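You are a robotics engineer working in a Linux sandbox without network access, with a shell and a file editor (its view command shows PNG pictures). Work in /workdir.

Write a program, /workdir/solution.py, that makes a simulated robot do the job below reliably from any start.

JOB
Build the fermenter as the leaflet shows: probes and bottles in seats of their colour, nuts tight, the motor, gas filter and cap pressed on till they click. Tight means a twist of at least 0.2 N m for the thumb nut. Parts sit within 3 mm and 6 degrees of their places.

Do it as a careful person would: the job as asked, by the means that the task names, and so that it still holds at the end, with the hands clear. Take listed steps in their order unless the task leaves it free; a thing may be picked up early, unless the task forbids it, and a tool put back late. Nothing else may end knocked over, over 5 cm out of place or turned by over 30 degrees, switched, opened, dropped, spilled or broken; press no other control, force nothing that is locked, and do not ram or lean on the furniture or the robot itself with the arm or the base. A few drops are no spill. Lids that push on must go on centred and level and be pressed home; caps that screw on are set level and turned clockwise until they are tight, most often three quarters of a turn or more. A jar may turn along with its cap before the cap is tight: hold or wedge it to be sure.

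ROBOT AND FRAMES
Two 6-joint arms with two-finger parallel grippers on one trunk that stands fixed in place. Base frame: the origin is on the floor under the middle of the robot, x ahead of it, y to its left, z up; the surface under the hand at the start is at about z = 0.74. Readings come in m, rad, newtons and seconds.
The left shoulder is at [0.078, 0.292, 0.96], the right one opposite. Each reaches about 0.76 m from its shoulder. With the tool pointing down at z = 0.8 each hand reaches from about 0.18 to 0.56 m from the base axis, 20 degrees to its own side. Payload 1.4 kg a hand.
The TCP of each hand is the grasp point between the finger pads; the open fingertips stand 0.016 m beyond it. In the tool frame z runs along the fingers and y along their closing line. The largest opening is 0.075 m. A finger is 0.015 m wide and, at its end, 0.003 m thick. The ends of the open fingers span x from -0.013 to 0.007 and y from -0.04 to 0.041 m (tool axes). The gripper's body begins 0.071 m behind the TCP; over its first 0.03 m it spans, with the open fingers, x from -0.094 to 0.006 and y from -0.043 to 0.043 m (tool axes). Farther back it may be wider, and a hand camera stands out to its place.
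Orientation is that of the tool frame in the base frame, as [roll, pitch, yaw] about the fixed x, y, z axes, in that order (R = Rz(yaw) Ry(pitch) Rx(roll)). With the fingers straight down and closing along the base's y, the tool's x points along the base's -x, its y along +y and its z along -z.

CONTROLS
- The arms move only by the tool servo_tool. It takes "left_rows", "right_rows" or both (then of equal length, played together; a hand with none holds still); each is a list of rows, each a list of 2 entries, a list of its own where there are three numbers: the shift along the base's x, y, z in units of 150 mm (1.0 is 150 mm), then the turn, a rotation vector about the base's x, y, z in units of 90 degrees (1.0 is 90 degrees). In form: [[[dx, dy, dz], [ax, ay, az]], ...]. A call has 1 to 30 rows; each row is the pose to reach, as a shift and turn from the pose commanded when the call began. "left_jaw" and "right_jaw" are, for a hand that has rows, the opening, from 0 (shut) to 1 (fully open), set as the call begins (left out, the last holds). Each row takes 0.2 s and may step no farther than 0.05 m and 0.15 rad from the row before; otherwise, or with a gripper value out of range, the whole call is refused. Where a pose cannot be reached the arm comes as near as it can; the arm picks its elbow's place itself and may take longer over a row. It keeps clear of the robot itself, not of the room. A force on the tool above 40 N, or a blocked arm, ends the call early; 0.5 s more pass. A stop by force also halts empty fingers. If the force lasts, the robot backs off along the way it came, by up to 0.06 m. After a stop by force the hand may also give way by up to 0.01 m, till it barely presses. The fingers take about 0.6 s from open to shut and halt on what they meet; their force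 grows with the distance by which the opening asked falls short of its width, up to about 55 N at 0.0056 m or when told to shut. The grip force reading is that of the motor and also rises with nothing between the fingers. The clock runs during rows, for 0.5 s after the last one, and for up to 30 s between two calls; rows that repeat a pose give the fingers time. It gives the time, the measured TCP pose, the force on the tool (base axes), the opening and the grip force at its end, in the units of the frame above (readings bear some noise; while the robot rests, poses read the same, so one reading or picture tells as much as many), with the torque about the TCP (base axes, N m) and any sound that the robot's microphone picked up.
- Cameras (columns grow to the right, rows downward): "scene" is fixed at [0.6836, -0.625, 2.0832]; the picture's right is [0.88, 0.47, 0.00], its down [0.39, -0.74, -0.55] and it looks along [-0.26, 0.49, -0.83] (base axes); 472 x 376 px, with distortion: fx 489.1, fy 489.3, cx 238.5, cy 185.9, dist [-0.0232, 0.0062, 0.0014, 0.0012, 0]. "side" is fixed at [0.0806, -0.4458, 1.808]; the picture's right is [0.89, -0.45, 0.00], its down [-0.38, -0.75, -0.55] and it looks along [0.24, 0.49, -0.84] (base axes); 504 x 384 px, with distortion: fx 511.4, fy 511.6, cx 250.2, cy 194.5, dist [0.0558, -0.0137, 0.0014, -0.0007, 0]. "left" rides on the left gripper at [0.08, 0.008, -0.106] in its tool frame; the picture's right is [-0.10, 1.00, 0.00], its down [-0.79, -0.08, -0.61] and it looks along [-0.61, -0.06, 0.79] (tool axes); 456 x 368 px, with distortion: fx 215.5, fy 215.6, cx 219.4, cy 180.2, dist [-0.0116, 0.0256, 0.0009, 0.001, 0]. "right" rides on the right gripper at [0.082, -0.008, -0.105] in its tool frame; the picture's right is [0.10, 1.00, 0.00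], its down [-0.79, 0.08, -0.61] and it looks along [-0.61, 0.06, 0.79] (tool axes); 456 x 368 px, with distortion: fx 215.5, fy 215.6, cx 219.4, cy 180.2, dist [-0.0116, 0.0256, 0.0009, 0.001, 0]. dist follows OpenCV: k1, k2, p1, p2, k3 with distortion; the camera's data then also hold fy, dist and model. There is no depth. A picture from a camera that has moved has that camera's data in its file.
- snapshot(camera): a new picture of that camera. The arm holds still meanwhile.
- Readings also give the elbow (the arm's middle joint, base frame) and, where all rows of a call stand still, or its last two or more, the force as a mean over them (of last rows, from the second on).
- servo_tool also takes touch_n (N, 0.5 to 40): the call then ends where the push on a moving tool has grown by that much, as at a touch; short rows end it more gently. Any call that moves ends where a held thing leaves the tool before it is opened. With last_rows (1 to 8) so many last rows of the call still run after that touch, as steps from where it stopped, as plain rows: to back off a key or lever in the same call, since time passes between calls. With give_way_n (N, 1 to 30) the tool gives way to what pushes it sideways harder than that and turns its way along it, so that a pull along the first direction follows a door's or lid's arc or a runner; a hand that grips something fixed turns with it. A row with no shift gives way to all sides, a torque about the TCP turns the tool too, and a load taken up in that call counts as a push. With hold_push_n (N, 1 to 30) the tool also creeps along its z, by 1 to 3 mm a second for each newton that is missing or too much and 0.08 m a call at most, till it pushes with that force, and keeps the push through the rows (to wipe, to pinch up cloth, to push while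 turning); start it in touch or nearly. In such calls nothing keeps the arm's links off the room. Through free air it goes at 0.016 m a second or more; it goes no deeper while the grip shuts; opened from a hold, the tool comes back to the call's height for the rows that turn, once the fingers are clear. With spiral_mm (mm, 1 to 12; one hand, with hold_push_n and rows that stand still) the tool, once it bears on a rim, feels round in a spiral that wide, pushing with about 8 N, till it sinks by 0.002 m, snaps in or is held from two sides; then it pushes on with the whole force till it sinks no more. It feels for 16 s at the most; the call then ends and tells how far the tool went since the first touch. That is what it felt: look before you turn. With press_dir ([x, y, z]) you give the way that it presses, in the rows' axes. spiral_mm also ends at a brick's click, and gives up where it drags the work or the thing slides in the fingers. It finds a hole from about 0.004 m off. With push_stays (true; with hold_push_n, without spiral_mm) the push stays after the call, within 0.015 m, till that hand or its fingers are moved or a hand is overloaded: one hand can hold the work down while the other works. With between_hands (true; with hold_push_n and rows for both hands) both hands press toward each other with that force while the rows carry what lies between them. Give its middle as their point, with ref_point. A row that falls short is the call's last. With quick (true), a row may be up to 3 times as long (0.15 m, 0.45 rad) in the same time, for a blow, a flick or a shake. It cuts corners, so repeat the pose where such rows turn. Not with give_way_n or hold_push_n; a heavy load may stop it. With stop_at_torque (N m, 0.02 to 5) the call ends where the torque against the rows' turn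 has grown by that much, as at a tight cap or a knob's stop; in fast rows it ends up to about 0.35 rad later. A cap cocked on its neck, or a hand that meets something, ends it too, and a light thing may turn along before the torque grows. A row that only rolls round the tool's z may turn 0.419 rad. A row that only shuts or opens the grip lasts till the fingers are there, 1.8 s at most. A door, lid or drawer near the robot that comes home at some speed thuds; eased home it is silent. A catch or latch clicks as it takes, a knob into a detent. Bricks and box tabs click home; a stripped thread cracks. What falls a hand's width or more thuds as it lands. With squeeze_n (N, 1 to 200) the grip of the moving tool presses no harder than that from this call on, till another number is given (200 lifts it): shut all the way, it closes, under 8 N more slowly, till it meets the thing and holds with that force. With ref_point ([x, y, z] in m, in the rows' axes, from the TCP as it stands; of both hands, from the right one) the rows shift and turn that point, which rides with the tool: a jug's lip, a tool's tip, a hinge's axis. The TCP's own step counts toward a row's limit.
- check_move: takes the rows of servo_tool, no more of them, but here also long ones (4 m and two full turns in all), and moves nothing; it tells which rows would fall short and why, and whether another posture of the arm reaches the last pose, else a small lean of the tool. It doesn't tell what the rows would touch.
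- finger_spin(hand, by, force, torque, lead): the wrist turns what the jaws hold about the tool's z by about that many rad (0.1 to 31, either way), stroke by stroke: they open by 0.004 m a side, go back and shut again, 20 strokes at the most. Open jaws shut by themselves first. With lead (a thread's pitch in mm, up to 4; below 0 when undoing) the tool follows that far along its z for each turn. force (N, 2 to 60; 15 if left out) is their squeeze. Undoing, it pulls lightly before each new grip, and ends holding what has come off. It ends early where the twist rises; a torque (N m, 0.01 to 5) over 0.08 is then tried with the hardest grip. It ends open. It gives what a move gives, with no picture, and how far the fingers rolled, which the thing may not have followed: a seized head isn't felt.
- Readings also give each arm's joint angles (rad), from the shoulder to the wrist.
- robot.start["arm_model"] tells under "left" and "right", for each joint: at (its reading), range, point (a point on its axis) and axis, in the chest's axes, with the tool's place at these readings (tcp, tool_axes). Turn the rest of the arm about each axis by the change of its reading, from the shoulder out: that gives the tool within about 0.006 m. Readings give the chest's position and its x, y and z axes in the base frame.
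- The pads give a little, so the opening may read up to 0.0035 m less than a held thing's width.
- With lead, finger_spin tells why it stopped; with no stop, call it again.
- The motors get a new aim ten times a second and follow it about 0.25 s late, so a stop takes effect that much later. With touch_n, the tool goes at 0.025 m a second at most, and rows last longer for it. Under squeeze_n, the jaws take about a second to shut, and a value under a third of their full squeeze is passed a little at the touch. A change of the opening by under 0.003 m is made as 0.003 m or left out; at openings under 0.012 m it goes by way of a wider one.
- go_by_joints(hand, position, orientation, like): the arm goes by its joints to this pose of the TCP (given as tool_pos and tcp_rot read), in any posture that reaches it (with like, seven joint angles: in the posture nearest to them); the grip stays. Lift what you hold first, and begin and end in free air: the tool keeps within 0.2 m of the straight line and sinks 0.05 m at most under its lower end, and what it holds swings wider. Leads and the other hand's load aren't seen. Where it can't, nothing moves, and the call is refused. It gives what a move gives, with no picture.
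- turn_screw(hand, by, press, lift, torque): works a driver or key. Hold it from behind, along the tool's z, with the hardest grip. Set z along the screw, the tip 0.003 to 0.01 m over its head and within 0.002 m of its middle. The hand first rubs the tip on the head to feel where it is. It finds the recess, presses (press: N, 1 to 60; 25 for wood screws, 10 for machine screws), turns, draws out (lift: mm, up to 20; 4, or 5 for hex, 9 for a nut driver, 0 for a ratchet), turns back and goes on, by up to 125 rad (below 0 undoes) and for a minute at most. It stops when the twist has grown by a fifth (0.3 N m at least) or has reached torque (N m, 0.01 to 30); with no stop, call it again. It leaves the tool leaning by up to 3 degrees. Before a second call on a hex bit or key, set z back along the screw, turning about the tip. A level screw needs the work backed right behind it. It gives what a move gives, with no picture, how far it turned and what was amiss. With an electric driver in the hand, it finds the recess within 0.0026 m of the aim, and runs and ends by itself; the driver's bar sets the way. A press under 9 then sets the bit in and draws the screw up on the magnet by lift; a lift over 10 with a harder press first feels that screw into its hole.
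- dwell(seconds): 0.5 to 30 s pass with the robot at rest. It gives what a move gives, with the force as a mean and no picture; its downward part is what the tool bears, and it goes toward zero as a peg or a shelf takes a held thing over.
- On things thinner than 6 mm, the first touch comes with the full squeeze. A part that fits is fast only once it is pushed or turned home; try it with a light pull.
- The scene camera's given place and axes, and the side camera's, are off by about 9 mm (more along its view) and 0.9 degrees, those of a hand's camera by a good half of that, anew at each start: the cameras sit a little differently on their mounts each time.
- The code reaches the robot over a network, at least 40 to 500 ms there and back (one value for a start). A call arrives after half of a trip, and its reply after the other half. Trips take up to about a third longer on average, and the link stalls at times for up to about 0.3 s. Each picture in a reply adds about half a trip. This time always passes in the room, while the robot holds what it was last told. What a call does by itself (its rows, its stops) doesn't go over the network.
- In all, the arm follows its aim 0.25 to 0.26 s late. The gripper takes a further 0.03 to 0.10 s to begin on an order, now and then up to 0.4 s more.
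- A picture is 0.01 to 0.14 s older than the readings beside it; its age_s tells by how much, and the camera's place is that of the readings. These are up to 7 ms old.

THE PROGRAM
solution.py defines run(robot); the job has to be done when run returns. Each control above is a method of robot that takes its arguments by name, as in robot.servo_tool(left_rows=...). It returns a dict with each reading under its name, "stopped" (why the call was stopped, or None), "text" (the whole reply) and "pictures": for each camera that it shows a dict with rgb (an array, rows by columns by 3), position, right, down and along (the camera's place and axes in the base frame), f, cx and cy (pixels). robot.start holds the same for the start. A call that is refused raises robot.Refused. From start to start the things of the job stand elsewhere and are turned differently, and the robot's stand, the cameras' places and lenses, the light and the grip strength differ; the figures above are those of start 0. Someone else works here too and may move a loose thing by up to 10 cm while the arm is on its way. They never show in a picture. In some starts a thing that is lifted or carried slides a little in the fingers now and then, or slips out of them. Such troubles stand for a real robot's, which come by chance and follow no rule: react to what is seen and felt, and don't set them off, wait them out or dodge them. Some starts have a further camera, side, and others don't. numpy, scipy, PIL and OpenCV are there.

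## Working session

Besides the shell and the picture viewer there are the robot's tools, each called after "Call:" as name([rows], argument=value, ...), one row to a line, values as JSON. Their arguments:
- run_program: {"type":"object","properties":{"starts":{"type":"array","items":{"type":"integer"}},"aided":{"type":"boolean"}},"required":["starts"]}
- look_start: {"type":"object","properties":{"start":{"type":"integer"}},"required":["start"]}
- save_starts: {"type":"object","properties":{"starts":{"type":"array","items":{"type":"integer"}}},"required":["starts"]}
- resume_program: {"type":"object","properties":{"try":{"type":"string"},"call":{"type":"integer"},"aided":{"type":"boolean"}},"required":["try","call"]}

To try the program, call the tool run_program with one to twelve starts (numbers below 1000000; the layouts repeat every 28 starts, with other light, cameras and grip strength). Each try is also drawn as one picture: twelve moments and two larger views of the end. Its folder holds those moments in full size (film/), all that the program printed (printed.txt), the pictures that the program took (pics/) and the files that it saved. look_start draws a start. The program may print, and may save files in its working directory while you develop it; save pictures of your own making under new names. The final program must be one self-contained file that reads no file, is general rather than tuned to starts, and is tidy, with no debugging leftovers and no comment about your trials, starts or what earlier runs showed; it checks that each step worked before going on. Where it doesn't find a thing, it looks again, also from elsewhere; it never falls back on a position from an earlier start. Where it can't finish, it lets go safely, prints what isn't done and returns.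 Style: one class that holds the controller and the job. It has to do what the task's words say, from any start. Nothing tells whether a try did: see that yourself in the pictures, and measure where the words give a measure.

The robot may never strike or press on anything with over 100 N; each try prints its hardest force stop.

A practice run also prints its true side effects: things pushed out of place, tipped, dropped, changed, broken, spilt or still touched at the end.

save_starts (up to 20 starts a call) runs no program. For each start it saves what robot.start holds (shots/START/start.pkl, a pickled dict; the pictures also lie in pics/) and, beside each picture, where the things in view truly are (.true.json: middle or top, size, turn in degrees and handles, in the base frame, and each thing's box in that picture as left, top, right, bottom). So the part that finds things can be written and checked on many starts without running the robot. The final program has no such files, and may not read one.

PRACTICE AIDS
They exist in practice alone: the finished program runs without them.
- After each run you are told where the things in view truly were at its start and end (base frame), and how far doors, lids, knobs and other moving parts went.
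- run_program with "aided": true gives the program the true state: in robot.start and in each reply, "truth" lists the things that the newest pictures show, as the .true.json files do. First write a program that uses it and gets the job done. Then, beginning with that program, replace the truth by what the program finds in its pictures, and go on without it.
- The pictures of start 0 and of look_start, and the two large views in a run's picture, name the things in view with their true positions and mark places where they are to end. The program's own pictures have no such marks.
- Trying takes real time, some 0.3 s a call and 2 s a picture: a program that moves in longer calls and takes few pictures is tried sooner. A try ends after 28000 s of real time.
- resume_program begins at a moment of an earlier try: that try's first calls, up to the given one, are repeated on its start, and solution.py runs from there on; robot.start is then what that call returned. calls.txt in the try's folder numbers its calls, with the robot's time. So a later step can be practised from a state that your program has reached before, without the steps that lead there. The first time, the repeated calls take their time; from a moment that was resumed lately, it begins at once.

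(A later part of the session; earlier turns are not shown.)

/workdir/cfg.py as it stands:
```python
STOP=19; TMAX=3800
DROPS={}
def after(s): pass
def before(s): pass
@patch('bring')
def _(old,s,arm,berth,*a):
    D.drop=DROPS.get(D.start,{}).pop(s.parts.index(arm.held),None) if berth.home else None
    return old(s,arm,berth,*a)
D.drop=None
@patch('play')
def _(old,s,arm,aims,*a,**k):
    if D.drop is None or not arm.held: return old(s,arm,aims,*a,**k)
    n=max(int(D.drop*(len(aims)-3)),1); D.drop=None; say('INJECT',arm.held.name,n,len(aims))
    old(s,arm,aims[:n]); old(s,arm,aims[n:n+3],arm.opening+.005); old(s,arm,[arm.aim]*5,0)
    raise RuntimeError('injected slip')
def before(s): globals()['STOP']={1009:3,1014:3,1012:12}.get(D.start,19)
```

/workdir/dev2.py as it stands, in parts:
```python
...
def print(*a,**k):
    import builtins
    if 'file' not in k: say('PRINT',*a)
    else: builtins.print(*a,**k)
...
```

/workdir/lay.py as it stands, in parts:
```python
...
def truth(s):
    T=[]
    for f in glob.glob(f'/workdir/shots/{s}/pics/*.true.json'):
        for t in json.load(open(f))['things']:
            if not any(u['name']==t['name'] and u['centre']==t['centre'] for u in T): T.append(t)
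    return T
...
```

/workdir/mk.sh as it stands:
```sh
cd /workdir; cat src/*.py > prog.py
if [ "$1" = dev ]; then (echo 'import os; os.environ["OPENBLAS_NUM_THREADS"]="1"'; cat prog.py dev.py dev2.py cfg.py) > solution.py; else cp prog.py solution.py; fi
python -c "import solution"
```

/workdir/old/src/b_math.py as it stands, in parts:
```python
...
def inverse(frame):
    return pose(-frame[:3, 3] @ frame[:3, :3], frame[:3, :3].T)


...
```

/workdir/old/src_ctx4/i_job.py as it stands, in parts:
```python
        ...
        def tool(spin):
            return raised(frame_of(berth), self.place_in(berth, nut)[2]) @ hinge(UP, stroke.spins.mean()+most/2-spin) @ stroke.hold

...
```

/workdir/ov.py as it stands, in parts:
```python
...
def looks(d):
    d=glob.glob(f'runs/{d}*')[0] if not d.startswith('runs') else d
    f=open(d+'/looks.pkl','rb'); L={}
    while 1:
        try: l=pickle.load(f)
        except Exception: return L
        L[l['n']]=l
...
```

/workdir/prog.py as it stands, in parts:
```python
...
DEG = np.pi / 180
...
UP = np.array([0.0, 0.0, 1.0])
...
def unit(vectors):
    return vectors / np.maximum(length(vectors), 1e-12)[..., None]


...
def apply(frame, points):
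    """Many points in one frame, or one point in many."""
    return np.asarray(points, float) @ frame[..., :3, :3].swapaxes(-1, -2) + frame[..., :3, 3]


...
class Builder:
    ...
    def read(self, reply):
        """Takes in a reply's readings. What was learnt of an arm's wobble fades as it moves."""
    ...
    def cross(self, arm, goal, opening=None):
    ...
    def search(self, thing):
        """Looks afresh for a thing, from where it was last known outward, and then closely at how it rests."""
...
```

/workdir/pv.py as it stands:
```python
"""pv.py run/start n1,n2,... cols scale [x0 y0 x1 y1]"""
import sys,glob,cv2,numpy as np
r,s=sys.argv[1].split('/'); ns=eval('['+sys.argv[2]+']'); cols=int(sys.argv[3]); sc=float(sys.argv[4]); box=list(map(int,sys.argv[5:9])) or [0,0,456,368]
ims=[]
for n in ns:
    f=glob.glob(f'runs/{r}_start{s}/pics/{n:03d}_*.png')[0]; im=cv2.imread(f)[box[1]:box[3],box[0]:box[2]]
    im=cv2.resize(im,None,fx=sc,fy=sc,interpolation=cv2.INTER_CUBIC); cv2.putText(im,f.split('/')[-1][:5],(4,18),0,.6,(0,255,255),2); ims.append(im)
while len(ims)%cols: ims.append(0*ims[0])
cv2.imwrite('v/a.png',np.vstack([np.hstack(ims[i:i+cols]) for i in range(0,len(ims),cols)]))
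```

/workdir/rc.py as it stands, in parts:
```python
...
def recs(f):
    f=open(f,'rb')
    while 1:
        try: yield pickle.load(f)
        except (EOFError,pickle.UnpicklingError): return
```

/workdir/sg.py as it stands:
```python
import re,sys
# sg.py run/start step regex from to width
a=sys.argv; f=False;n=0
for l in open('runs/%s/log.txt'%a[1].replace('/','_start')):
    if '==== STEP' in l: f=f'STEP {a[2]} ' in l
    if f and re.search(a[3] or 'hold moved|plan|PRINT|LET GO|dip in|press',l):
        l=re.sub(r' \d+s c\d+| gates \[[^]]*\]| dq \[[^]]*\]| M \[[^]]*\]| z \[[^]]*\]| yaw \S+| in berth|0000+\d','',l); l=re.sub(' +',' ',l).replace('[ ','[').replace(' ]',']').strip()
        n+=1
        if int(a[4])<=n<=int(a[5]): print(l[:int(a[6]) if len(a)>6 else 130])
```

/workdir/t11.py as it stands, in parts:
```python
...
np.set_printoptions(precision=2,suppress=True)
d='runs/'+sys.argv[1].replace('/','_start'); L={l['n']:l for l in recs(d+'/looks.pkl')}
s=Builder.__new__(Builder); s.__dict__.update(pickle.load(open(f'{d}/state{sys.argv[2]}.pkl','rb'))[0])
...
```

Call:
run_program(starts=[1009,1014,1012], aided=true)

```text
start 1009: the program ran to its end; ended at 318 s after 144 calls; force stops 0; side effects: none; picture: runs/035_start1009/film.png
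truly, at the start (base frame, m): culture vessel middle [0.499, 0.446, 0.792], turned -151.0 degrees; baffle cage middle [0.497, 0.604, 0.784], turned -101.0 degrees; sealing ring middle [0.249, 0.385, 0.748], turned -91.0 degrees; fermenter head middle [0.281, 0.553, 0.755], turned -176.0 degrees; stirrer middle [0.343, -0.023, 0.812], turned -168.0 degrees; blue acidity probe middle [0.481, -0.188, 0.83], turned -90.0 degrees; yellow temperature probe middle [0.481, -0.098, 0.83], turned -90.0 degrees; black sampling tube middle [0.481, -0.278, 0.823], turned -90.0 degrees; green gas tube middle [0.481, -0.143, 0.827], turned -90.0 degrees; red condenser middle [0.481, -0.233, 0.886], turned -90.0 degrees; acid bottle middle [0.389, -0.128, 0.778], turned 41.0 degrees; alkali bottle middle [0.618, -0.233, 0.778], turned 96.0 degrees; inoculum vial middle [0.271, -0.216, 0.772], turned 88.0 degrees; thumb nut middle [0.289, -0.168, 0.749], turned -127.0 degrees; thumb nut middle [0.223, -0.004, 0.749], turned 132.0 degrees; thumb nut middle [0.588, -0.3, 0.749], turned -123.0 degrees
truly, at the end (base frame, m): culture vessel middle [0.381, 0.15, 0.807], turned 119.0 degrees; baffle cage middle [0.381, 0.148, 0.804], turned -146.0 degrees; sealing ring middle [0.382, 0.151, 0.856], turned 164.0 degrees; fermenter head middle [0.281, 0.553, 0.755], turned -176.0 degrees; stirrer middle [0.343, -0.023, 0.812], turned -168.0 degrees; blue acidity probe middle [0.481, -0.188, 0.83], turned -90.0 degrees; yellow temperature probe middle [0.481, -0.098, 0.83], turned -90.0 degrees; black sampling tube middle [0.481, -0.278, 0.823], turned -90.0 degrees; green gas tube middle [0.481, -0.143, 0.827], turned -90.0 degrees; red condenser middle [0.481, -0.233, 0.886], turned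 -90.0 degrees; acid bottle middle [0.389, -0.128, 0.778], turned 41.0 degrees; alkali bottle middle [0.618, -0.233, 0.778], turned 96.0 degrees; inoculum vial middle [0.271, -0.216, 0.772], turned 88.0 degrees; thumb nut middle [0.289, -0.168, 0.749], turned -127.0 degrees; thumb nut middle [0.223, -0.004, 0.749], turned 132.0 degrees; thumb nut middle [0.588, -0.3, 0.749], turned -123.0 degrees

start 1014: the program ran to its end; ended at 330 s after 160 calls; force stops 0; side effects: none; picture: runs/035_start1014/film.png
truly, at the start (base frame, m): culture vessel middle [0.438, 0.307, 0.792], turned -75.0 degrees; baffle cage middle [0.439, 0.462, 0.784], turned -88.0 degrees; sealing ring middle [0.22, 0.291, 0.748], turned -100.0 degrees; fermenter head middle [0.236, 0.481, 0.755], turned 170.0 degrees; stirrer middle [0.266, -0.501, 0.812], turned 166.0 degrees; blue acidity probe middle [0.431, -0.288, 0.83], turned -90.0 degrees; yellow temperature probe middle [0.431, -0.198, 0.83], turned -90.0 degrees; black sampling tube middle [0.431, -0.378, 0.823], turned -90.0 degrees; green gas tube middle [0.431, -0.243, 0.827], turned -90.0 degrees; red condenser middle [0.431, -0.333, 0.886], turned -90.0 degrees; acid bottle middle [0.276, -0.406, 0.778], turned 20.0 degrees; alkali bottle middle [0.33, -0.517, 0.778], turned 161.0 degrees; inoculum vial middle [0.343, -0.238, 0.772], turned -171.0 degrees; thumb nut middle [0.218, -0.259, 0.749], turned 15.0 degrees; thumb nut middle [0.266, -0.14, 0.749], turned 58.0 degrees; thumb nut middle [0.34, -0.189, 0.749], turned 178.0 degrees
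truly, at the end (base frame, m): culture vessel middle [0.33, 0.05, 0.807], turned -151.0 degrees; baffle cage middle [0.331, 0.051, 0.804], turned 161.0 degrees; sealing ring middle [0.331, 0.052, 0.856], turned 141.0 degrees; fermenter head middle [0.236, 0.481, 0.755], turned 170.0 degrees; stirrer middle [0.266, -0.501, 0.812], turned 166.0 degrees; blue acidity probe middle [0.431, -0.288, 0.83], turned -90.0 degrees; yellow temperature probe middle [0.431, -0.198, 0.83], turned -90.0 degrees; black sampling tube middle [0.431, -0.378, 0.823], turned -90.0 degrees; green gas tube middle [0.431, -0.243, 0.827], turned -90.0 degrees; red condenser middle [0.431, -0.333, 0.886], turned -90.0 degrees; acid bottle middle [0.276, -0.406, 0.778], turned 20.0 degrees; alkali bottle middle [0.33, -0.517, 0.778], turned 161.0 degrees; inoculum vial middle [0.343, -0.238, 0.772], turned -171.0 degrees; thumb nut middle [0.218, -0.259, 0.749], turned 15.0 degrees; thumb nut middle [0.266, -0.14, 0.749], turned 58.0 degrees; thumb nut middle [0.34, -0.189, 0.749], turned 178.0 degrees

start 1012: the program ran to its end; ended at 1344 s after 662 calls; force stops 0; side effects: none; picture: runs/035_start1012/film.png
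truly, at the start (base frame, m): culture vessel middle [0.489, 0.331, 0.792], turned -120.0 degrees; baffle cage middle [0.493, 0.497, 0.784], turned 39.0 degrees; sealing ring middle [0.296, 0.349, 0.748], turned -86.0 degrees; fermenter head middle [0.301, 0.543, 0.755], turned 71.0 degrees; stirrer middle [0.529, -0.026, 0.812], turned -62.0 degrees; blue acidity probe middle [0.481, -0.238, 0.83], turned -90.0 degrees; yellow temperature probe middle [0.481, -0.148, 0.83], turned -90.0 degrees; black sampling tube middle [0.481, -0.328, 0.823], turned -90.0 degrees; green gas tube middle [0.481, -0.193, 0.827], turned -90.0 degrees; red condenser middle [0.481, -0.283, 0.886], turned -90.0 degrees; acid bottle middle [0.378, -0.365, 0.778], turned -60.0 degrees; alkali bottle middle [0.57, -0.167, 0.778], turned 56.0 degrees; inoculum vial middle [0.227, -0.32, 0.772], turned -15.0 degrees; thumb nut middle [0.361, -0.168, 0.749], turned -84.0 degrees; thumb nut middle [0.314, -0.308, 0.749], turned 108.0 degrees; thumb nut middle [0.207, 0.039, 0.749], turned 129.0 degrees
truly, at the end (base frame, m): culture vessel middle [0.38, 0.101, 0.807], turned 164.0 degrees; baffle cage middle [0.381, 0.1, 0.804], turned 11.0 degrees; sealing ring middle [0.38, 0.101, 0.856], turned -146.0 degrees; fermenter head middle [0.394, 0.1, 0.879], turned -90.0 degrees; stirrer middle [0.38, 0.1, 0.854], turned -32.0 degrees; blue acidity probe middle [0.351, 0.122, 0.856], turned -31.0 degrees; yellow temperature probe middle [0.351, 0.079, 0.856], turned -105.0 degrees; black sampling tube middle [0.392, 0.066, 0.849], turned -60.0 degrees; green gas tube middle [0.392, 0.134, 0.853], turned -45.0 degrees; red condenser middle [0.481, -0.283, 0.886], turned -90.0 degrees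; acid bottle middle [0.378, -0.365, 0.778], turned -60.0 degrees; alkali bottle middle [0.57, -0.167, 0.778], turned 56.0 degrees; inoculum vial middle [0.227, -0.32, 0.772], turned -15.0 degrees; thumb nut middle [0.459, 0.1, 0.883], turned -126.0 degrees; thumb nut middle [0.354, 0.173, 0.883], turned 131.0 degrees; thumb nut middle [0.354, 0.027, 0.883], turned -126.0 degrees
```

```bash
cd /workdir && python pv.py 034/1014 175,181,184,191,249,284,296,316,346,379,401,421 4 0.9; ls runs/034_start1012/pics/*.png | sed 's/.*\///;s/.png//;s/eft//;s/ight//' | sort -n | sed -n 96,146p | tr '\n' ' '
```

```text
587_r 590_r 602_r 605_r 614_r 616_r 620_r 627_r 648_r 679_r 703_r 723_r 726_r 730_r 740_r 764_r 786_r 812_r 838_r 841_r 845_r 856_r 879_r 909_r 913_r 919_r 921_r 924_r 931_r 952_r 970_r 989_r 1008_r 1011_r 1016_r 1021_r 1044_r 1068_r 1087_r 1109_r 1112_r 1116_r 1125_r 1139_r 1164_r 1191_r 1216_r 1223_r 1225_r 1227_r 1230_r 
```

View /workdir/v/a.png

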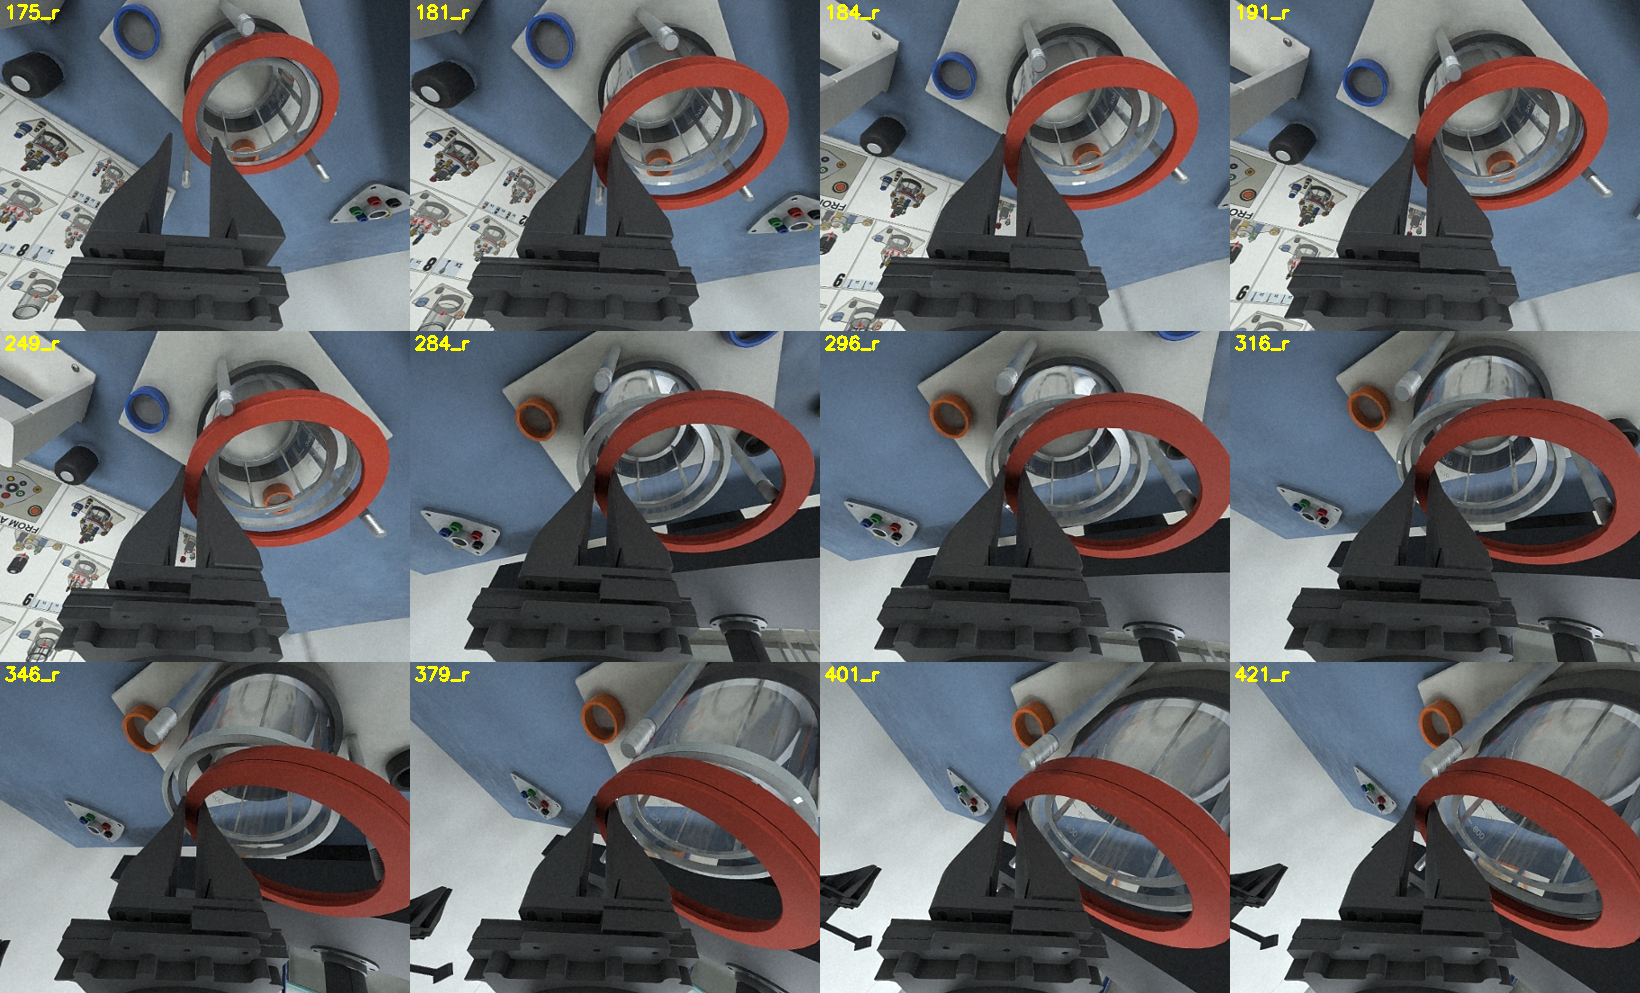

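```bash
cd /workdir && python pv.py 034/1014 146,149,154,170,175,206,264,281 4 1.3 156 10 456 260; cp v/a.png v/b.png; python pv.py 034/1012 616,620,627,648,723,730,838,909,924,931,1109,1125,1164,1191,1216 5 1.6 130 40 330 250; cat > solution.py <<'EOF'
import numpy as np
def run(robot):
    for cam in ('left','right'):
        r=robot.snapshot(camera=cam)
        for t in r['truth']:
            if any(k in t['name'] for k in ('ring','vessel','blue','head')): print(cam,t['name'],t['centre'],t['foot_top_z'],t['tilt'],t['yaw'])
EOF
```

```text
(no output)
```

View /workdir/v/b.png

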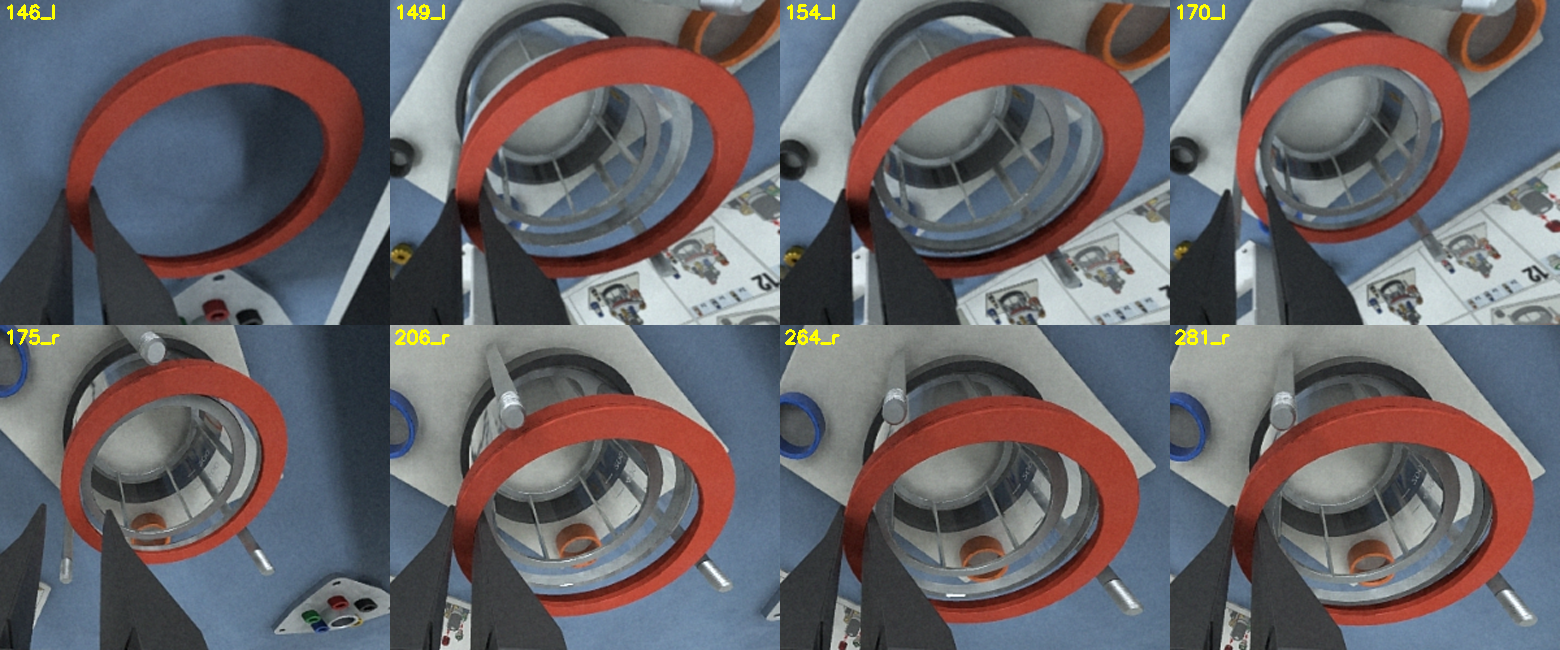

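View /workdir/v/a.png

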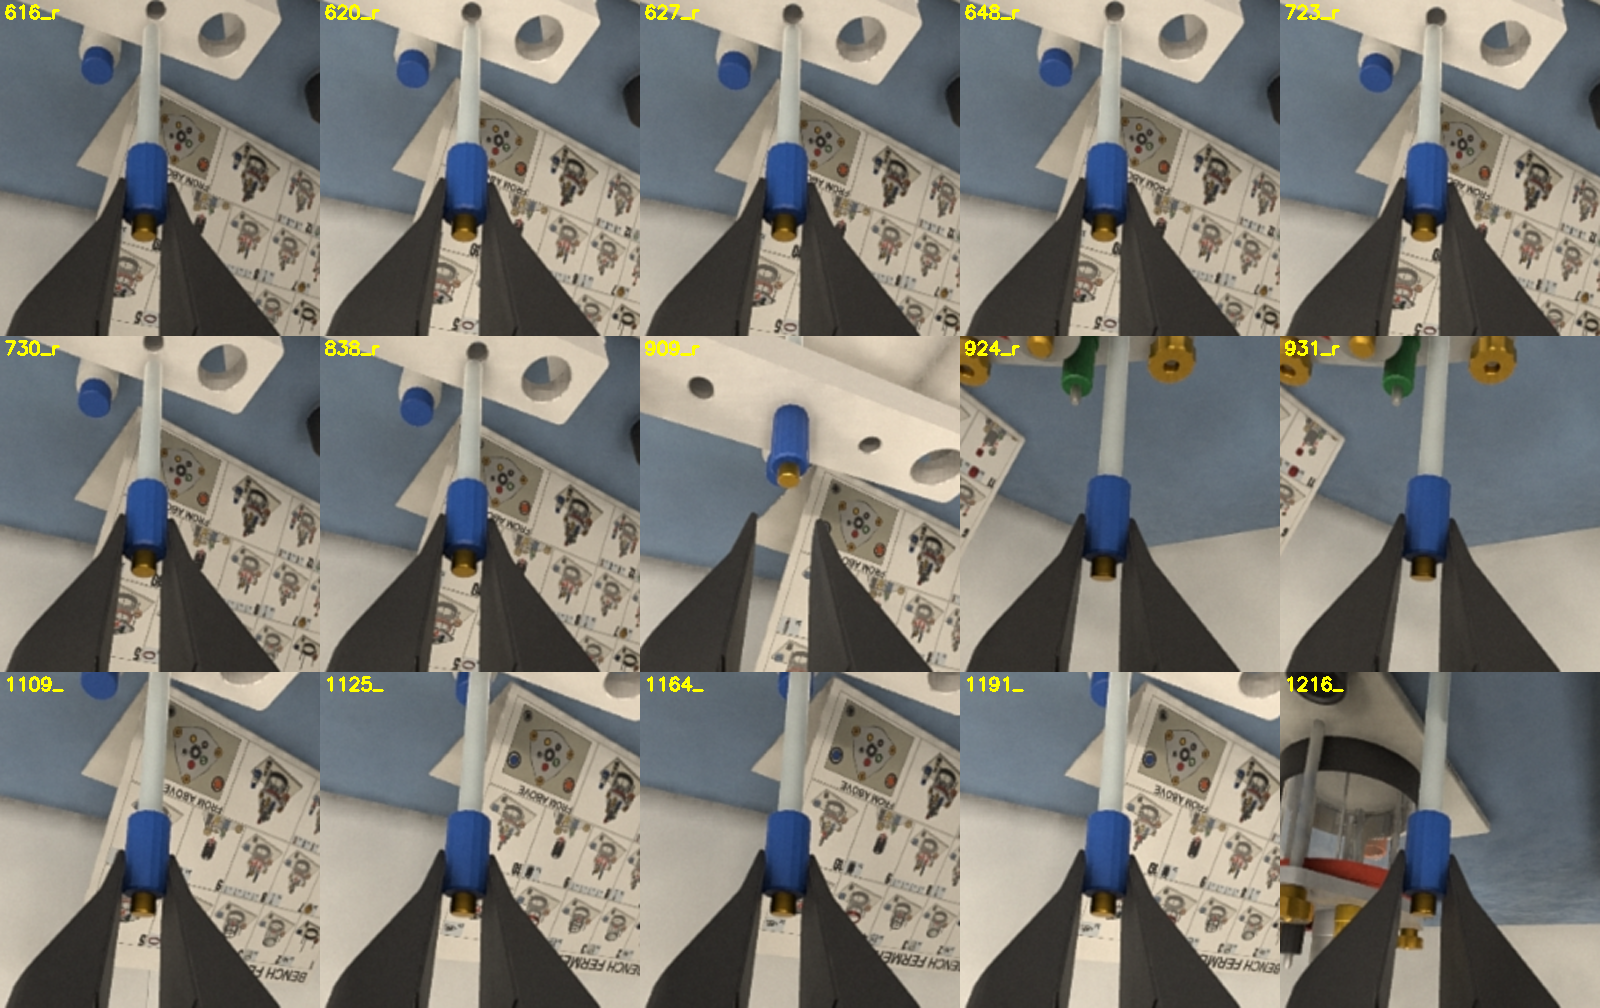

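Call:
resume_program(try="034_start1014", call=141, aided=true)

```text
start 1014: the program ran to its end; ended at 261 s after 2 calls; force stops 0; side effects: none; picture: runs/036_start1014/film.png
truly, at the start (base frame, m): culture vessel middle [0.438, 0.307, 0.792], turned -75.0 degrees; baffle cage middle [0.439, 0.462, 0.784], turned -88.0 degrees; sealing ring middle [0.22, 0.291, 0.748], turned -100.0 degrees; fermenter head middle [0.236, 0.481, 0.755], turned 170.0 degrees; stirrer middle [0.266, -0.501, 0.812], turned 166.0 degrees; blue acidity probe middle [0.431, -0.288, 0.83], turned -90.0 degrees; yellow temperature probe middle [0.431, -0.198, 0.83], turned -90.0 degrees; black sampling tube middle [0.431, -0.378, 0.823], turned -90.0 degrees; green gas tube middle [0.431, -0.243, 0.827], turned -90.0 degrees; red condenser middle [0.431, -0.333, 0.886], turned -90.0 degrees; acid bottle middle [0.276, -0.406, 0.778], turned 20.0 degrees; alkali bottle middle [0.33, -0.517, 0.778], turned 161.0 degrees; inoculum vial middle [0.343, -0.238, 0.772], turned -171.0 degrees; thumb nut middle [0.218, -0.259, 0.749], turned 15.0 degrees; thumb nut middle [0.266, -0.14, 0.749], turned 58.0 degrees; thumb nut middle [0.34, -0.189, 0.749], turned 178.0 degrees
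truly, at the end (base frame, m): culture vessel middle [0.331, 0.049, 0.807], turned -152.0 degrees; baffle cage middle [0.331, 0.049, 0.804], turned -147.0 degrees; sealing ring middle [0.33, 0.048, 0.856], turned 141.0 degrees; fermenter head middle [0.236, 0.481, 0.755], turned 170.0 degrees; stirrer middle [0.266, -0.501, 0.812], turned 166.0 degrees; blue acidity probe middle [0.431, -0.288, 0.83], turned -90.0 degrees; yellow temperature probe middle [0.431, -0.198, 0.83], turned -90.0 degrees; black sampling tube middle [0.431, -0.378, 0.823], turned -90.0 degrees; green gas tube middle [0.431, -0.243, 0.827], turned -90.0 degrees; red condenser middle [0.431, -0.333, 0.886], turned -90.0 degrees; acid bottle middle [0.276, -0.406, 0.778], turned 20.0 degrees; alkali bottle middle [0.33, -0.517, 0.778], turned 161.0 degrees; inoculum vial middle [0.343, -0.238, 0.772], turned -171.0 degrees; thumb nut middle [0.218, -0.259, 0.749], turned 15.0 degrees; thumb nut middle [0.266, -0.14, 0.749], turned 58.0 degrees; thumb nut middle [0.34, -0.189, 0.749], turned 178.0 degrees
left culture vessel [0.331, 0.049, 0.807] [0.755, 0.86] 0 -152.0
left sealing ring [0.33, 0.048, 0.856] [0.848, 0.864] 0 141.0
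left fermenter head [0.236, 0.481, 0.755] [0.74, 0.77] 0 170.0
left blue acidity probe [0.431, -0.288, 0.83] [0.76, 0.9] 0 -90.0
right culture vessel [0.331, 0.049, 0.807] [0.755, 0.86] 0 -152.0
right sealing ring [0.33, 0.048, 0.856] [0.848, 0.864] 0 141.0
right fermenter head [0.236, 0.481, 0.755] [0.74, 0.77] 0 170.0
right blue acidity probe [0.431, -0.288, 0.83] [0.76, 0.9] 0 -90.0
```

```bash
cd /workdir && ./mk.sh dev; cat rc.py | head -20; cat > ts.py <<'EOF'
"""number of entry dips for each put"""
import glob,re,sys,collections
R=collections.defaultdict(list)
for d in sorted(sum((glob.glob(f"runs/{r}_*") for r in sys.argv[1:]),[])):
    try: t=open(d+'/log.txt').read()
    except: continue
    for s in re.split(r'\] plan ',t)[1:]:
        h=s.split('\n')[0]; name=re.match(r'(.*?) (left|right)',h)[1]; s=s.split('LET GO')[0].split('PRINT')[0]
        n=len([1 for l in s.split('\n') if 'dip in berth' in l and float(re.search(r'want (\S+)',l)[1])>9.5 and abs(float(re.search(r'berth \[ *(\S+)',l)[1]))<20])
        if n: R[name+('' if h.endswith('home') else '>')].append((n,d[5:].replace('_start','/')))
for k,v in R.items():
    print(f'{k:15s}',len(v),dict(sorted(collections.Counter(n for n,_ in v).items())),*[f'{d}:{n}' for n,d in v if n>=5+(k=='stirrer')])
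EOF
python ts.py 026 028 030 032 033 035
```

```text
import pickle,glob,numpy as np,sys
import prog
from prog import *
sys.modules['solution']=prog
np.set_printoptions(precision=2,suppress=True,linewidth=200)
def recs(f):
    f=open(f,'rb')
    while 1:
        try: yield pickle.load(f)
        except (EOFError,pickle.UnpicklingError): return
vessel          56 {1: 56}
cage            43 {1: 38, 2: 3, 11: 1, 12: 1} 030/147:11 033/185:12
ring            43 {1: 26, 2: 9, 3: 4, 4: 1, 5: 1, 12: 2} 028/123:5 028/127:12 028/127:12
head            21 {1: 17, 2: 4}
nut             64 {1: 25, 2: 34, 3: 2, 10: 1, 12: 2} 026/98:10 026/98:12 026/98:12
yellow probe    22 {1: 21, 2: 1}
green tube      23 {1: 20, 2: 3}
black tube      23 {1: 18, 2: 3, 3: 2}
blue probe      24 {1: 21, 3: 1, 6: 1, 9: 1} 028/135:6 035/1012:9
motor           22 {1: 20, 2: 2}
condenser>      4 {1: 2, 2: 2}
condenser       22 {1: 17, 2: 3, 5: 1, 10: 1} 026/101:5 028/129:10
cap             23 {1: 15, 2: 8}
filter          24 {1: 15, 2: 8, 3: 1}
alkali bottle   23 {1: 19, 2: 3, 4: 1}
vial            23 {1: 20, 2: 3}
stirrer         22 {1: 4, 2: 17, 3: 1}
blue probe>     4 {1: 4}
acid bottle     22 {1: 20, 2: 2}
green tube>     1 {1: 1}
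yellow probe>   1 {1: 1}
```

```bash
cd /workdir && python sg.py 035/1012 11 "plan|look|hold moved|want 1|LET GO|press" 0 60 210 | sed 's/ dq \[[^]]*\]//; s/base:.* \(head:[^ ]*\).* \(blue p:[^ ]*\).*/\1 \2/; s/gates [^]]*]//' ; echo; python sg.py 028/127 2 "plan|look|hold moved|want 1|LET GO|press|PRINT" 0 26 210 | sed 's/ dq \[[^]]*\]//; s/gates [^]]*]//; s/base:.* \(vessel:.* ring:[^ ]*\).*/\1/'
```

```text
[579 p102] plan blue probe right cost 15.1 [478.6 -228.2 888.3] tilt 56 hd -15 0.0356 home
[582 p103] look r rack:0.59/62/0.4 blue p:0.75/51/0.1 conden:0.63/39/0.4
[586 p104] look r blue p:0.76/69/0.6 conden:0.69/34/0.2
[586 p104] hold moved [0.7 0.1 -0.][-1.7 28. 2.4] TRUE [102.3 -337.3 204.] tilt 0 est [100.7 -337.4 204.5]
[588 p105] look r head:0.82/6/0.1 nut:0.67/23/1.6 nut:0.69/26/1.1 stirre:0.82/29/0.6 green :0.72/32/0.3 blue p:0.86/83/0.1
[588 p105] hold moved [0.1 -0. -0.2][0.4 8.2 -0.6] TRUE [-32.8 19.7 221.] tilt 1 est [-34.1 18.8 221.4]
[592 p106] look r nut:0.75/11/0.5 nut:0.77/11/0.4 stirre:0.61/8/0.3 green :0.68/31/1.0 blue p:0.87/80/0.1
[592 p106] hold moved [0. -0. -0.][0.3 1.8 -0.4] TRUE [-26.7 21.7 226.] tilt 1 est [-28.8 21.5 226.1]
[595 p106] dip [0.2 -0. 99.9] axis [9.1 28.2] want 18.2 op 16.7 F [-0.6 -2.1 1.7]
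[599 p107] look r nut:0.67/16/0.5 nut:0.74/21/0.1 stirre:0.80/19/0.3 green :0.71/32/0.1 blue p:0.87/81/0.1
[599 p107] hold moved [0. 0. -0.][0.3 2.5 -0.5] TRUE [-26.7 23.7 220.] tilt 1 est [-28.9 22.4 220.3]
[605 p107] dip [0.2 -0.4 100.1] axis [7.2 25.8] want 12.0 op 16.7 F [-1.2 -2.9 1.]
[614 p107] dip [-0.6 0.3 100.] axis [10.3 19.1] want 13.8 op 16.7 F [-1.8 -1.9 1.7]
[618 p108] look r nut:0.64/13/0.5 nut:0.80/15/0.7 stirre:0.76/14/0.5 green :0.67/32/0.2 blue p:0.86/80/0.2
[618 p108] hold moved [0. 0. -0.][0.4 2.2 -0.6] TRUE [-26.7 23.7 222.] tilt 1 est [-28.5 22.2 222.3]
[621 p108] dip [-0.5 -1.3 99.3] axis [13.3 26.7] want 13.2 op 16.7 F [-1.1 -2. 1.1]
[625 p108] dip [0.7 1.1 100.2] axis [7.6 12.4] want 12.4 op 16.7 F [-1.5 -2.9 1.8]
[632 p108] dip [-1. -0.9 98.9] axis [14.3 28.5] want 12.3 op 16.7 F [-1.2 -2.4 1.2]
[637 p109] look r nut:0.67/16/0.2 nut:0.83/18/0.3 stirre:0.80/19/0.1 green :0.72/32/0.1 blue p:0.86/80/0.2
[637 p109] hold moved [0. 0. -0.][0.3 1.2 -0.5] TRUE [-26.7 22.7 221.] tilt 1 est [-28.2 21.2 221.]
[640 p109] dip [1.9 -0.3 100.4] axis [6.5 17.8] want 12.7 op 16.7 F [-1.3 -1.8 0.1]
[648 p109] dip [0.4 1.5 100.2] axis [9.4 14.9] want 14.6 op 16.7 F [-1.6 -3. 1.9]
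[653 p109] dip [-1.1 -1.9 97.6] axis [14. 23.8] want 16.7 op 16.7 F [-1. -1.7 0.9]
[659 p109] press (3.5,) False [-0.1 -1. 0.4] axis [1.7 2.3] op 16.7 F [-1.1 -1.6 4.1]
[662 p110] look r head:0.53/77/1.2 nut:0.43/22/0.1 nut:0.62/33/0.2 stirre:0.63/48/0.4 yellow:0.75/34/0.4 green :0.59/18/0.1 black :0.65/40/1.5 blue p:0.66/54/1.2
[662 p110] LET GO blue probe True [-1.3 0.6 0.5] axis [11.4 -0.5] TRUE [-29.8 21.7 116.] tilt 0 est [-30.1 21.8 115.8]

[94 p27] plan ring left cost 3.2 [274.3 258.5 760.7] tilt 5 hd -60 0.029 home
[97 p28] look l base:0.77/18/0.5 ring:0.51/152/0.9
[102 p29] look l base:0.74/8/0.1 ring:0.58/138/1.1
[102 p29] hold moved [0.1 0.2 0.2][12.6 -5.3 7.8] TRUE [-90.8 227.7 39.] tilt 1 est [-90.5 227.8 38.6]
[104 p30] look l vessel:0.51/57/0.7 cage:0.37/89/0.8 ring:0.65/136/0.7
[104 p30] hold moved [0. 0.1 0.4][3.9 10.4 1.4] TRUE [-1.7 0.7 136.] tilt 3 est [-2.3 2.6 137.8]
[109 p31] look l vessel:0.32/57/0.4 cage:0.37/92/0.3 ring:0.73/119/0.5
[109 p31] hold moved [-0. 0. 0.2][0.2 5.5 -0.] TRUE [1.3 2.7 130.] tilt 3 est [1.1 4.5 132.5]
[113 p31] dip [1.5 -0.5 3.5] axis [62.9 -8.4] want 12.8 op 9.0 F [-1.5 0.3 0.5]
[116 p31] press (3.5,) False [2.6 -0.2 4.4] axis [-12.6 -11.2] op 9.0 F [-0.2 -0.7 3.9]
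[120 p32] look l vessel:0.46/51/0.2 cage:0.40/95/0.1 ring:0.73/134/2.2
[120 p32] hold moved [-0. 0.1 0.7][33. 4.3 -3.4] TRUE [2.3 1.7 132.] tilt 3 est [1.7 3.5 133.]
[122 p32] dip [1.5 0.5 5.9] axis [7.9 34.3] want 12.9 op 9.0 F [-1.2 1.9 2.9]
[127 p32] dip [-0.4 0.2 7.8] axis [20. 2.3] want 13.6 op 9.0 F [-2.5 1.5 2.7]
[132 p33] look l vessel:0.49/50/0.2 cage:0.39/99/0.5 ring:0.67/136/0.9
[132 p33] hold moved [0. 0.1 -0.][6.8 -2. -0.3] TRUE [0.3 2.7 132.] tilt 3 est [-0.1 4. 132.7]
[138 p33] dip [0.6 -0.6 8.5] axis [31.6 11.5] want 12.9 op 9.0 F [-3.2 3.6 3.5]
[143 p33] dip [-0. 0.7 7.7] axis [34.1 3.6] want 15.0 op 9.0 F [-3.1 2.2 3.1]
[150 p33] dip [-1.1 -0.1 7.4] axis [26.7 1.3] want 14.3 op 9.0 F [-2. 1.5 2.]
[154 p34] look l vessel:0.58/63/0.3 cage:0.36/103/0.3 ring:0.69/135/2.1
[154 p34] hold moved [0.2 0.2 -0.4][19.5 -20.2 -2.1] TRUE [2.3 1.7 135.] tilt 4 est [1.3 3.8 136.2]
[158 p34] dip [1.5 -0.4 6.6] axis [-13. 24.6] want 16.4 op 9.0 F [-1. 1.5 2.]
[165 p34] dip [0.5 1.7 6.9] axis [25.9 2.5] want 13.5 op 9.0 F [-1.8 1.6 2.]
[170 p34] dip [0. -1.4 9.1] axis [22. 16.8] want 15.0 op 9.0 F [-3.5 3.1 3.8]
[173 p35] look l vessel:0.59/64/0.3 cage:0.40/99/0.2 ring:0.68/135/1.1
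[173 p35] hold moved [0.1 0. 0.1][8.2 -4.2 -1.1] TRUE [2.3 1.7 135.] tilt 4 est [1.9 3.8 136.5]
```

```bash
cd /workdir && cat > vs.py <<'EOF'
from rc import *
from lay import truth
import re
np.set_printoptions(precision=1)
E=[]
for d in sorted(sum((glob.glob(f"runs/{r}_*") for r in sys.argv[1:]),[])):
    try: t=open(d+'/log.txt').read()
    except: continue
    st=int(d.split('start')[1]); B=np.array([x for x in truth(st%28) if 'yellow' in x['name']][0]['centre'])+(-.10025,.24835,-.09)
    s=t.split('plan ring'); 
    if len(s)<2: continue
    s=s[1].split('LET GO')[0].split('PRINT')[0]; n=len([1 for l in s.split('\n') if 'dip in berth' in l and float(re.search(r'want (\S+)',l)[1])>9.5])
    k=0
    for l in recs(d+'/looks.pkl'):
        k+=l['held']==6
        if k==3:
            T={x['name']:x for x in l['truth'] or []}
            if 'culture vessel' not in T: break
            Bi=inverse(l['things'][1][1]); V=Bi@l['things'][4][1]; R=Bi@l['things'][6][1]; tool=Bi@l['tool']
            tv=(np.array(T['culture vessel']['centre'])-B)*1e3; tv[2]=119.3; ev=apply(V,UP*.105)*1e3-tv
            er=apply(R,UP*.008)*1e3-(np.array(T['sealing ring']['centre'])-B)*1e3
            y=unit(tool[:3,1]*(1,1,0)); M=np.c_[np.cross(UP,y),y,UP]; side=np.sign((R-tool)[:3,3]@y)
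            E.append(np.r_[ev@M,er@M]); print(f"{d[5:].replace('_start','/'):9s} n{n:<2d} tilt{np.arccos(-tool[2,2])/DEG:3.0f} side{side:+.0f} vessel",ev@M,(V[:3,2]@M)[:2].round(3)*1e3,'ring',er@M,'diff',(er-ev)@M); break
print(np.mean(E,0),np.std(E,0))
EOF
python vs.py 026 028 030 032 033 035
```

```text
026/101   n1  tilt  9 side-1 vessel [0.7 0.3 1.9] [ 4. -0.] ring [0.6 0.  0.4] diff [-0.1 -0.3 -1.5]
026/104   n1  tilt 10 side+1 vessel [1.  0.1 1.7] [3. 1.] ring [ 0.5 -0.1  0.1] diff [-0.4 -0.2 -1.6]
026/107   n1  tilt  6 side+1 vessel [-0.4  0.7  1.9] [3. 4.] ring [ 0.4 -0.   1.1] diff [ 0.8 -0.8 -0.8]
026/108   n1  tilt  9 side+1 vessel [0.6 0.7 1.6] [4. 2.] ring [ 0.8 -0.5  1.2] diff [ 0.2 -1.1 -0.4]
026/109   n2  tilt  5 side-1 vessel [ 1.  -0.1  1.8] [ 8. -2.] ring [1.9 0.4 1.4] diff [ 0.9  0.5 -0.4]
026/110   n3  tilt  4 side+1 vessel [ 0.7 -0.7  1.8] [ 4. -3.] ring [0.8 0.1 0.8] diff [ 0.1  0.8 -1. ]
026/84    n1  tilt  4 side+1 vessel [0.6 1.  1.5] [2. 4.] ring [0.4 0.2 0.5] diff [-0.2 -0.8 -1.1]
026/89    n1  tilt  5 side+1 vessel [-1.   2.2  1. ] [-14.  29.] ring [0.3 0.  1.1] diff [ 1.3 -2.1  0. ]
026/92    n4  tilt  4 side-1 vessel [ 0.9 -0.3  2.1] [ 2. -1.] ring [1.4 0.8 1.5] diff [ 0.5  1.1 -0.6]
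026/94    n3  tilt  5 side+1 vessel [0.9 0.4 2.1] [3. 4.] ring [0.3 0.3 0.6] diff [-0.5 -0.  -1.5]
026/98    n1  tilt  5 side-1 vessel [ 0.  -0.   2.1] [3. 3.] ring [1.4 0.3 0.9] diff [ 1.3  0.3 -1.1]
028/112   n1  tilt  4 side+1 vessel [0.2 1.1 1.6] [-0.  3.] ring [0.5 0.2 0.8] diff [ 0.3 -0.8 -0.8]
028/113   n1  tilt  4 side-1 vessel [0.7 0.5 1.9] [ 6. -0.] ring [1.  0.6 0.6] diff [ 0.3  0.1 -1.3]
028/118   n1  tilt  3 side+1 vessel [1.2 0.  1.5] [ 8. -0.] ring [ 0.8 -0.2  0.3] diff [-0.4 -0.2 -1.3]
028/123   n5  tilt  9 side-1 vessel [0.4 0.8 1.7] [3. 1.] ring [ 0.5 -0.2  0.4] diff [ 0.1 -1.  -1.3]
028/124   n1  tilt  9 side+1 vessel [-0.4  1.1  2.6] [3. 2.] ring [0.5 0.  2.5] diff [ 0.8 -1.  -0.1]
028/125   n2  tilt  5 side-1 vessel [0.8 0.1 3.1] [ 7. -6.] ring [0.6 0.  1.4] diff [-0.2 -0.1 -1.7]
028/127   n12 tilt  4 side-1 vessel [3.5 3.9 3.7] [27. 31.] ring [1.4 1.2 2.5] diff [-2.2 -2.7 -1.2]
028/129   n1  tilt  9 side-1 vessel [0.6 0.4 2.1] [ 1. -0.] ring [ 1.  -0.5  0.3] diff [ 0.3 -0.9 -1.8]
028/134   n1  tilt  6 side-1 vessel [0.4 0.7 1.8] [5. 0.] ring [0.6 0.8 1. ] diff [ 0.2  0.1 -0.8]
028/135   n2  tilt  5 side+1 vessel [-0.1  1.   2. ] [2. 2.] ring [0.6 0.4 1.9] diff [ 0.7 -0.6 -0.1]
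028/136   n1  tilt  9 side+1 vessel [ 0.7 -0.4  2.1] [ 3. -1.] ring [ 0.9 -0.1  0.8] diff [ 0.2  0.3 -1.3]
028/137   n1  tilt  5 side-1 vessel [0.6 0.5 2.4] [ 5. -3.] ring [ 0.5 -0.3  1.1] diff [-0.1 -0.8 -1.3]
030/140   n1  tilt  4 side+1 vessel [0.  0.2 1.8] [2. 2.] ring [ 0.5 -0.1  1.2] diff [ 0.5 -0.2 -0.6]
030/141   n1  tilt  4 side-1 vessel [0.9 0.3 2.2] [ 4. -2.] ring [1.  0.5 1.2] diff [ 0.2  0.2 -0.9]
030/142   n2  tilt  9 side-1 vessel [ 0.8 -0.   1.9] [2. 2.] ring [0.7 0.7 0.8] diff [-0.2  0.7 -1.1]
030/143   n1  tilt  5 side+1 vessel [ 0.6 -0.1  1.8] [3. 1.] ring [ 0.9  0.3 -0.2] diff [ 0.4  0.4 -2. ]
030/145   n3  tilt  5 side+1 vessel [ 0.1 -0.2  2. ] [ 2. -0.] ring [ 0.2 -0.3  0. ] diff [ 0.  -0.1 -2. ]
030/151   n2  tilt 10 side-1 vessel [ 0.6 -0.2  1.7] [4. 0.] ring [1.  0.7 0.8] diff [ 0.4  0.9 -0.9]
030/155   n2  tilt  5 side-1 vessel [0.7 0.3 2. ] [5. 1.] ring [1.3 0.6 1.5] diff [ 0.6  0.4 -0.5]
030/156   n3  tilt  4 side+1 vessel [0.9 0.2 1.9] [-0.  4.] ring [0.2 0.1 0.2] diff [-0.7 -0.2 -1.7]
030/159   n1  tilt  4 side+1 vessel [ 0.4 -0.3  1.9] [1. 0.] ring [1.3 0.1 0.4] diff [ 0.9  0.4 -1.4]
030/164   n0  tilt  5 side+1 vessel [0.6 0.9 1.6] [4. 2.] ring [0.6 0.3 0.1] diff [ 0.  -0.6 -1.5]
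032/175   n1  tilt  9 side-1 vessel [0.3 0.1 1.7] [ 1. -0.] ring [1.2 0.  0.8] diff [ 0.8 -0.1 -0.9]
033/185   n1  tilt 10 side-1 vessel [0.7 0.6 1.8] [ 3. -1.] ring [ 0.9 -0.6 -0. ] diff [ 0.2 -1.2 -1.8]
033/203   n1  tilt  9 side-1 vessel [ 0.3 -0.4  1.5] [2. 2.] ring [0.9 0.6 1. ] diff [ 0.6  1.  -0.5]
033/213   n2  tilt  9 side-1 vessel [0.9 0.6 2. ] [5. 2.] ring [1.2 0.3 0.8] diff [ 0.3 -0.3 -1.3]
033/231   n1  tilt  9 side-1 vessel [0.1 0.  1.5] [2. 1.] ring [0.7 0.1 0.6] diff [ 0.5  0.1 -1. ]
033/259   n2  tilt  9 side-1 vessel [0.8 0.2 2.6] [ 4. 12.] ring [ 0.8 -0.1  1.3] diff [ 0.  -0.2 -1.2]
033/287   n1  tilt 11 side-1 vessel [2.  1.7 2.5] [11.  4.] ring [0.4 0.3 0.6] diff [-1.6 -1.4 -2. ]
035/1009  n1  tilt  5 side+1 vessel [0.8 0.4 1.7] [3. 0.] ring [0.6 0.4 0.2] diff [-0.2 -0.  -1.4]
035/1012  n2  tilt  5 side+1 vessel [0.2 0.  2. ] [3. 2.] ring [ 0.5 -0.1  1.1] diff [ 0.3 -0.1 -0.9]
035/1014  n1  tilt  4 side+1 vessel [0.6 0.6 1.9] [5. 2.] ring [ 0.6 -0.2  0.6] diff [ 0.  -0.7 -1.3]
[0.6 0.4 2.  0.8 0.2 0.8] [0.7 0.8 0.4 0.4 0.4 0.6]
```

```bash
cd /workdir && python pv.py 034/1012 1216,1223,1225,1227 4 0.8
```

```text
(no output)
```

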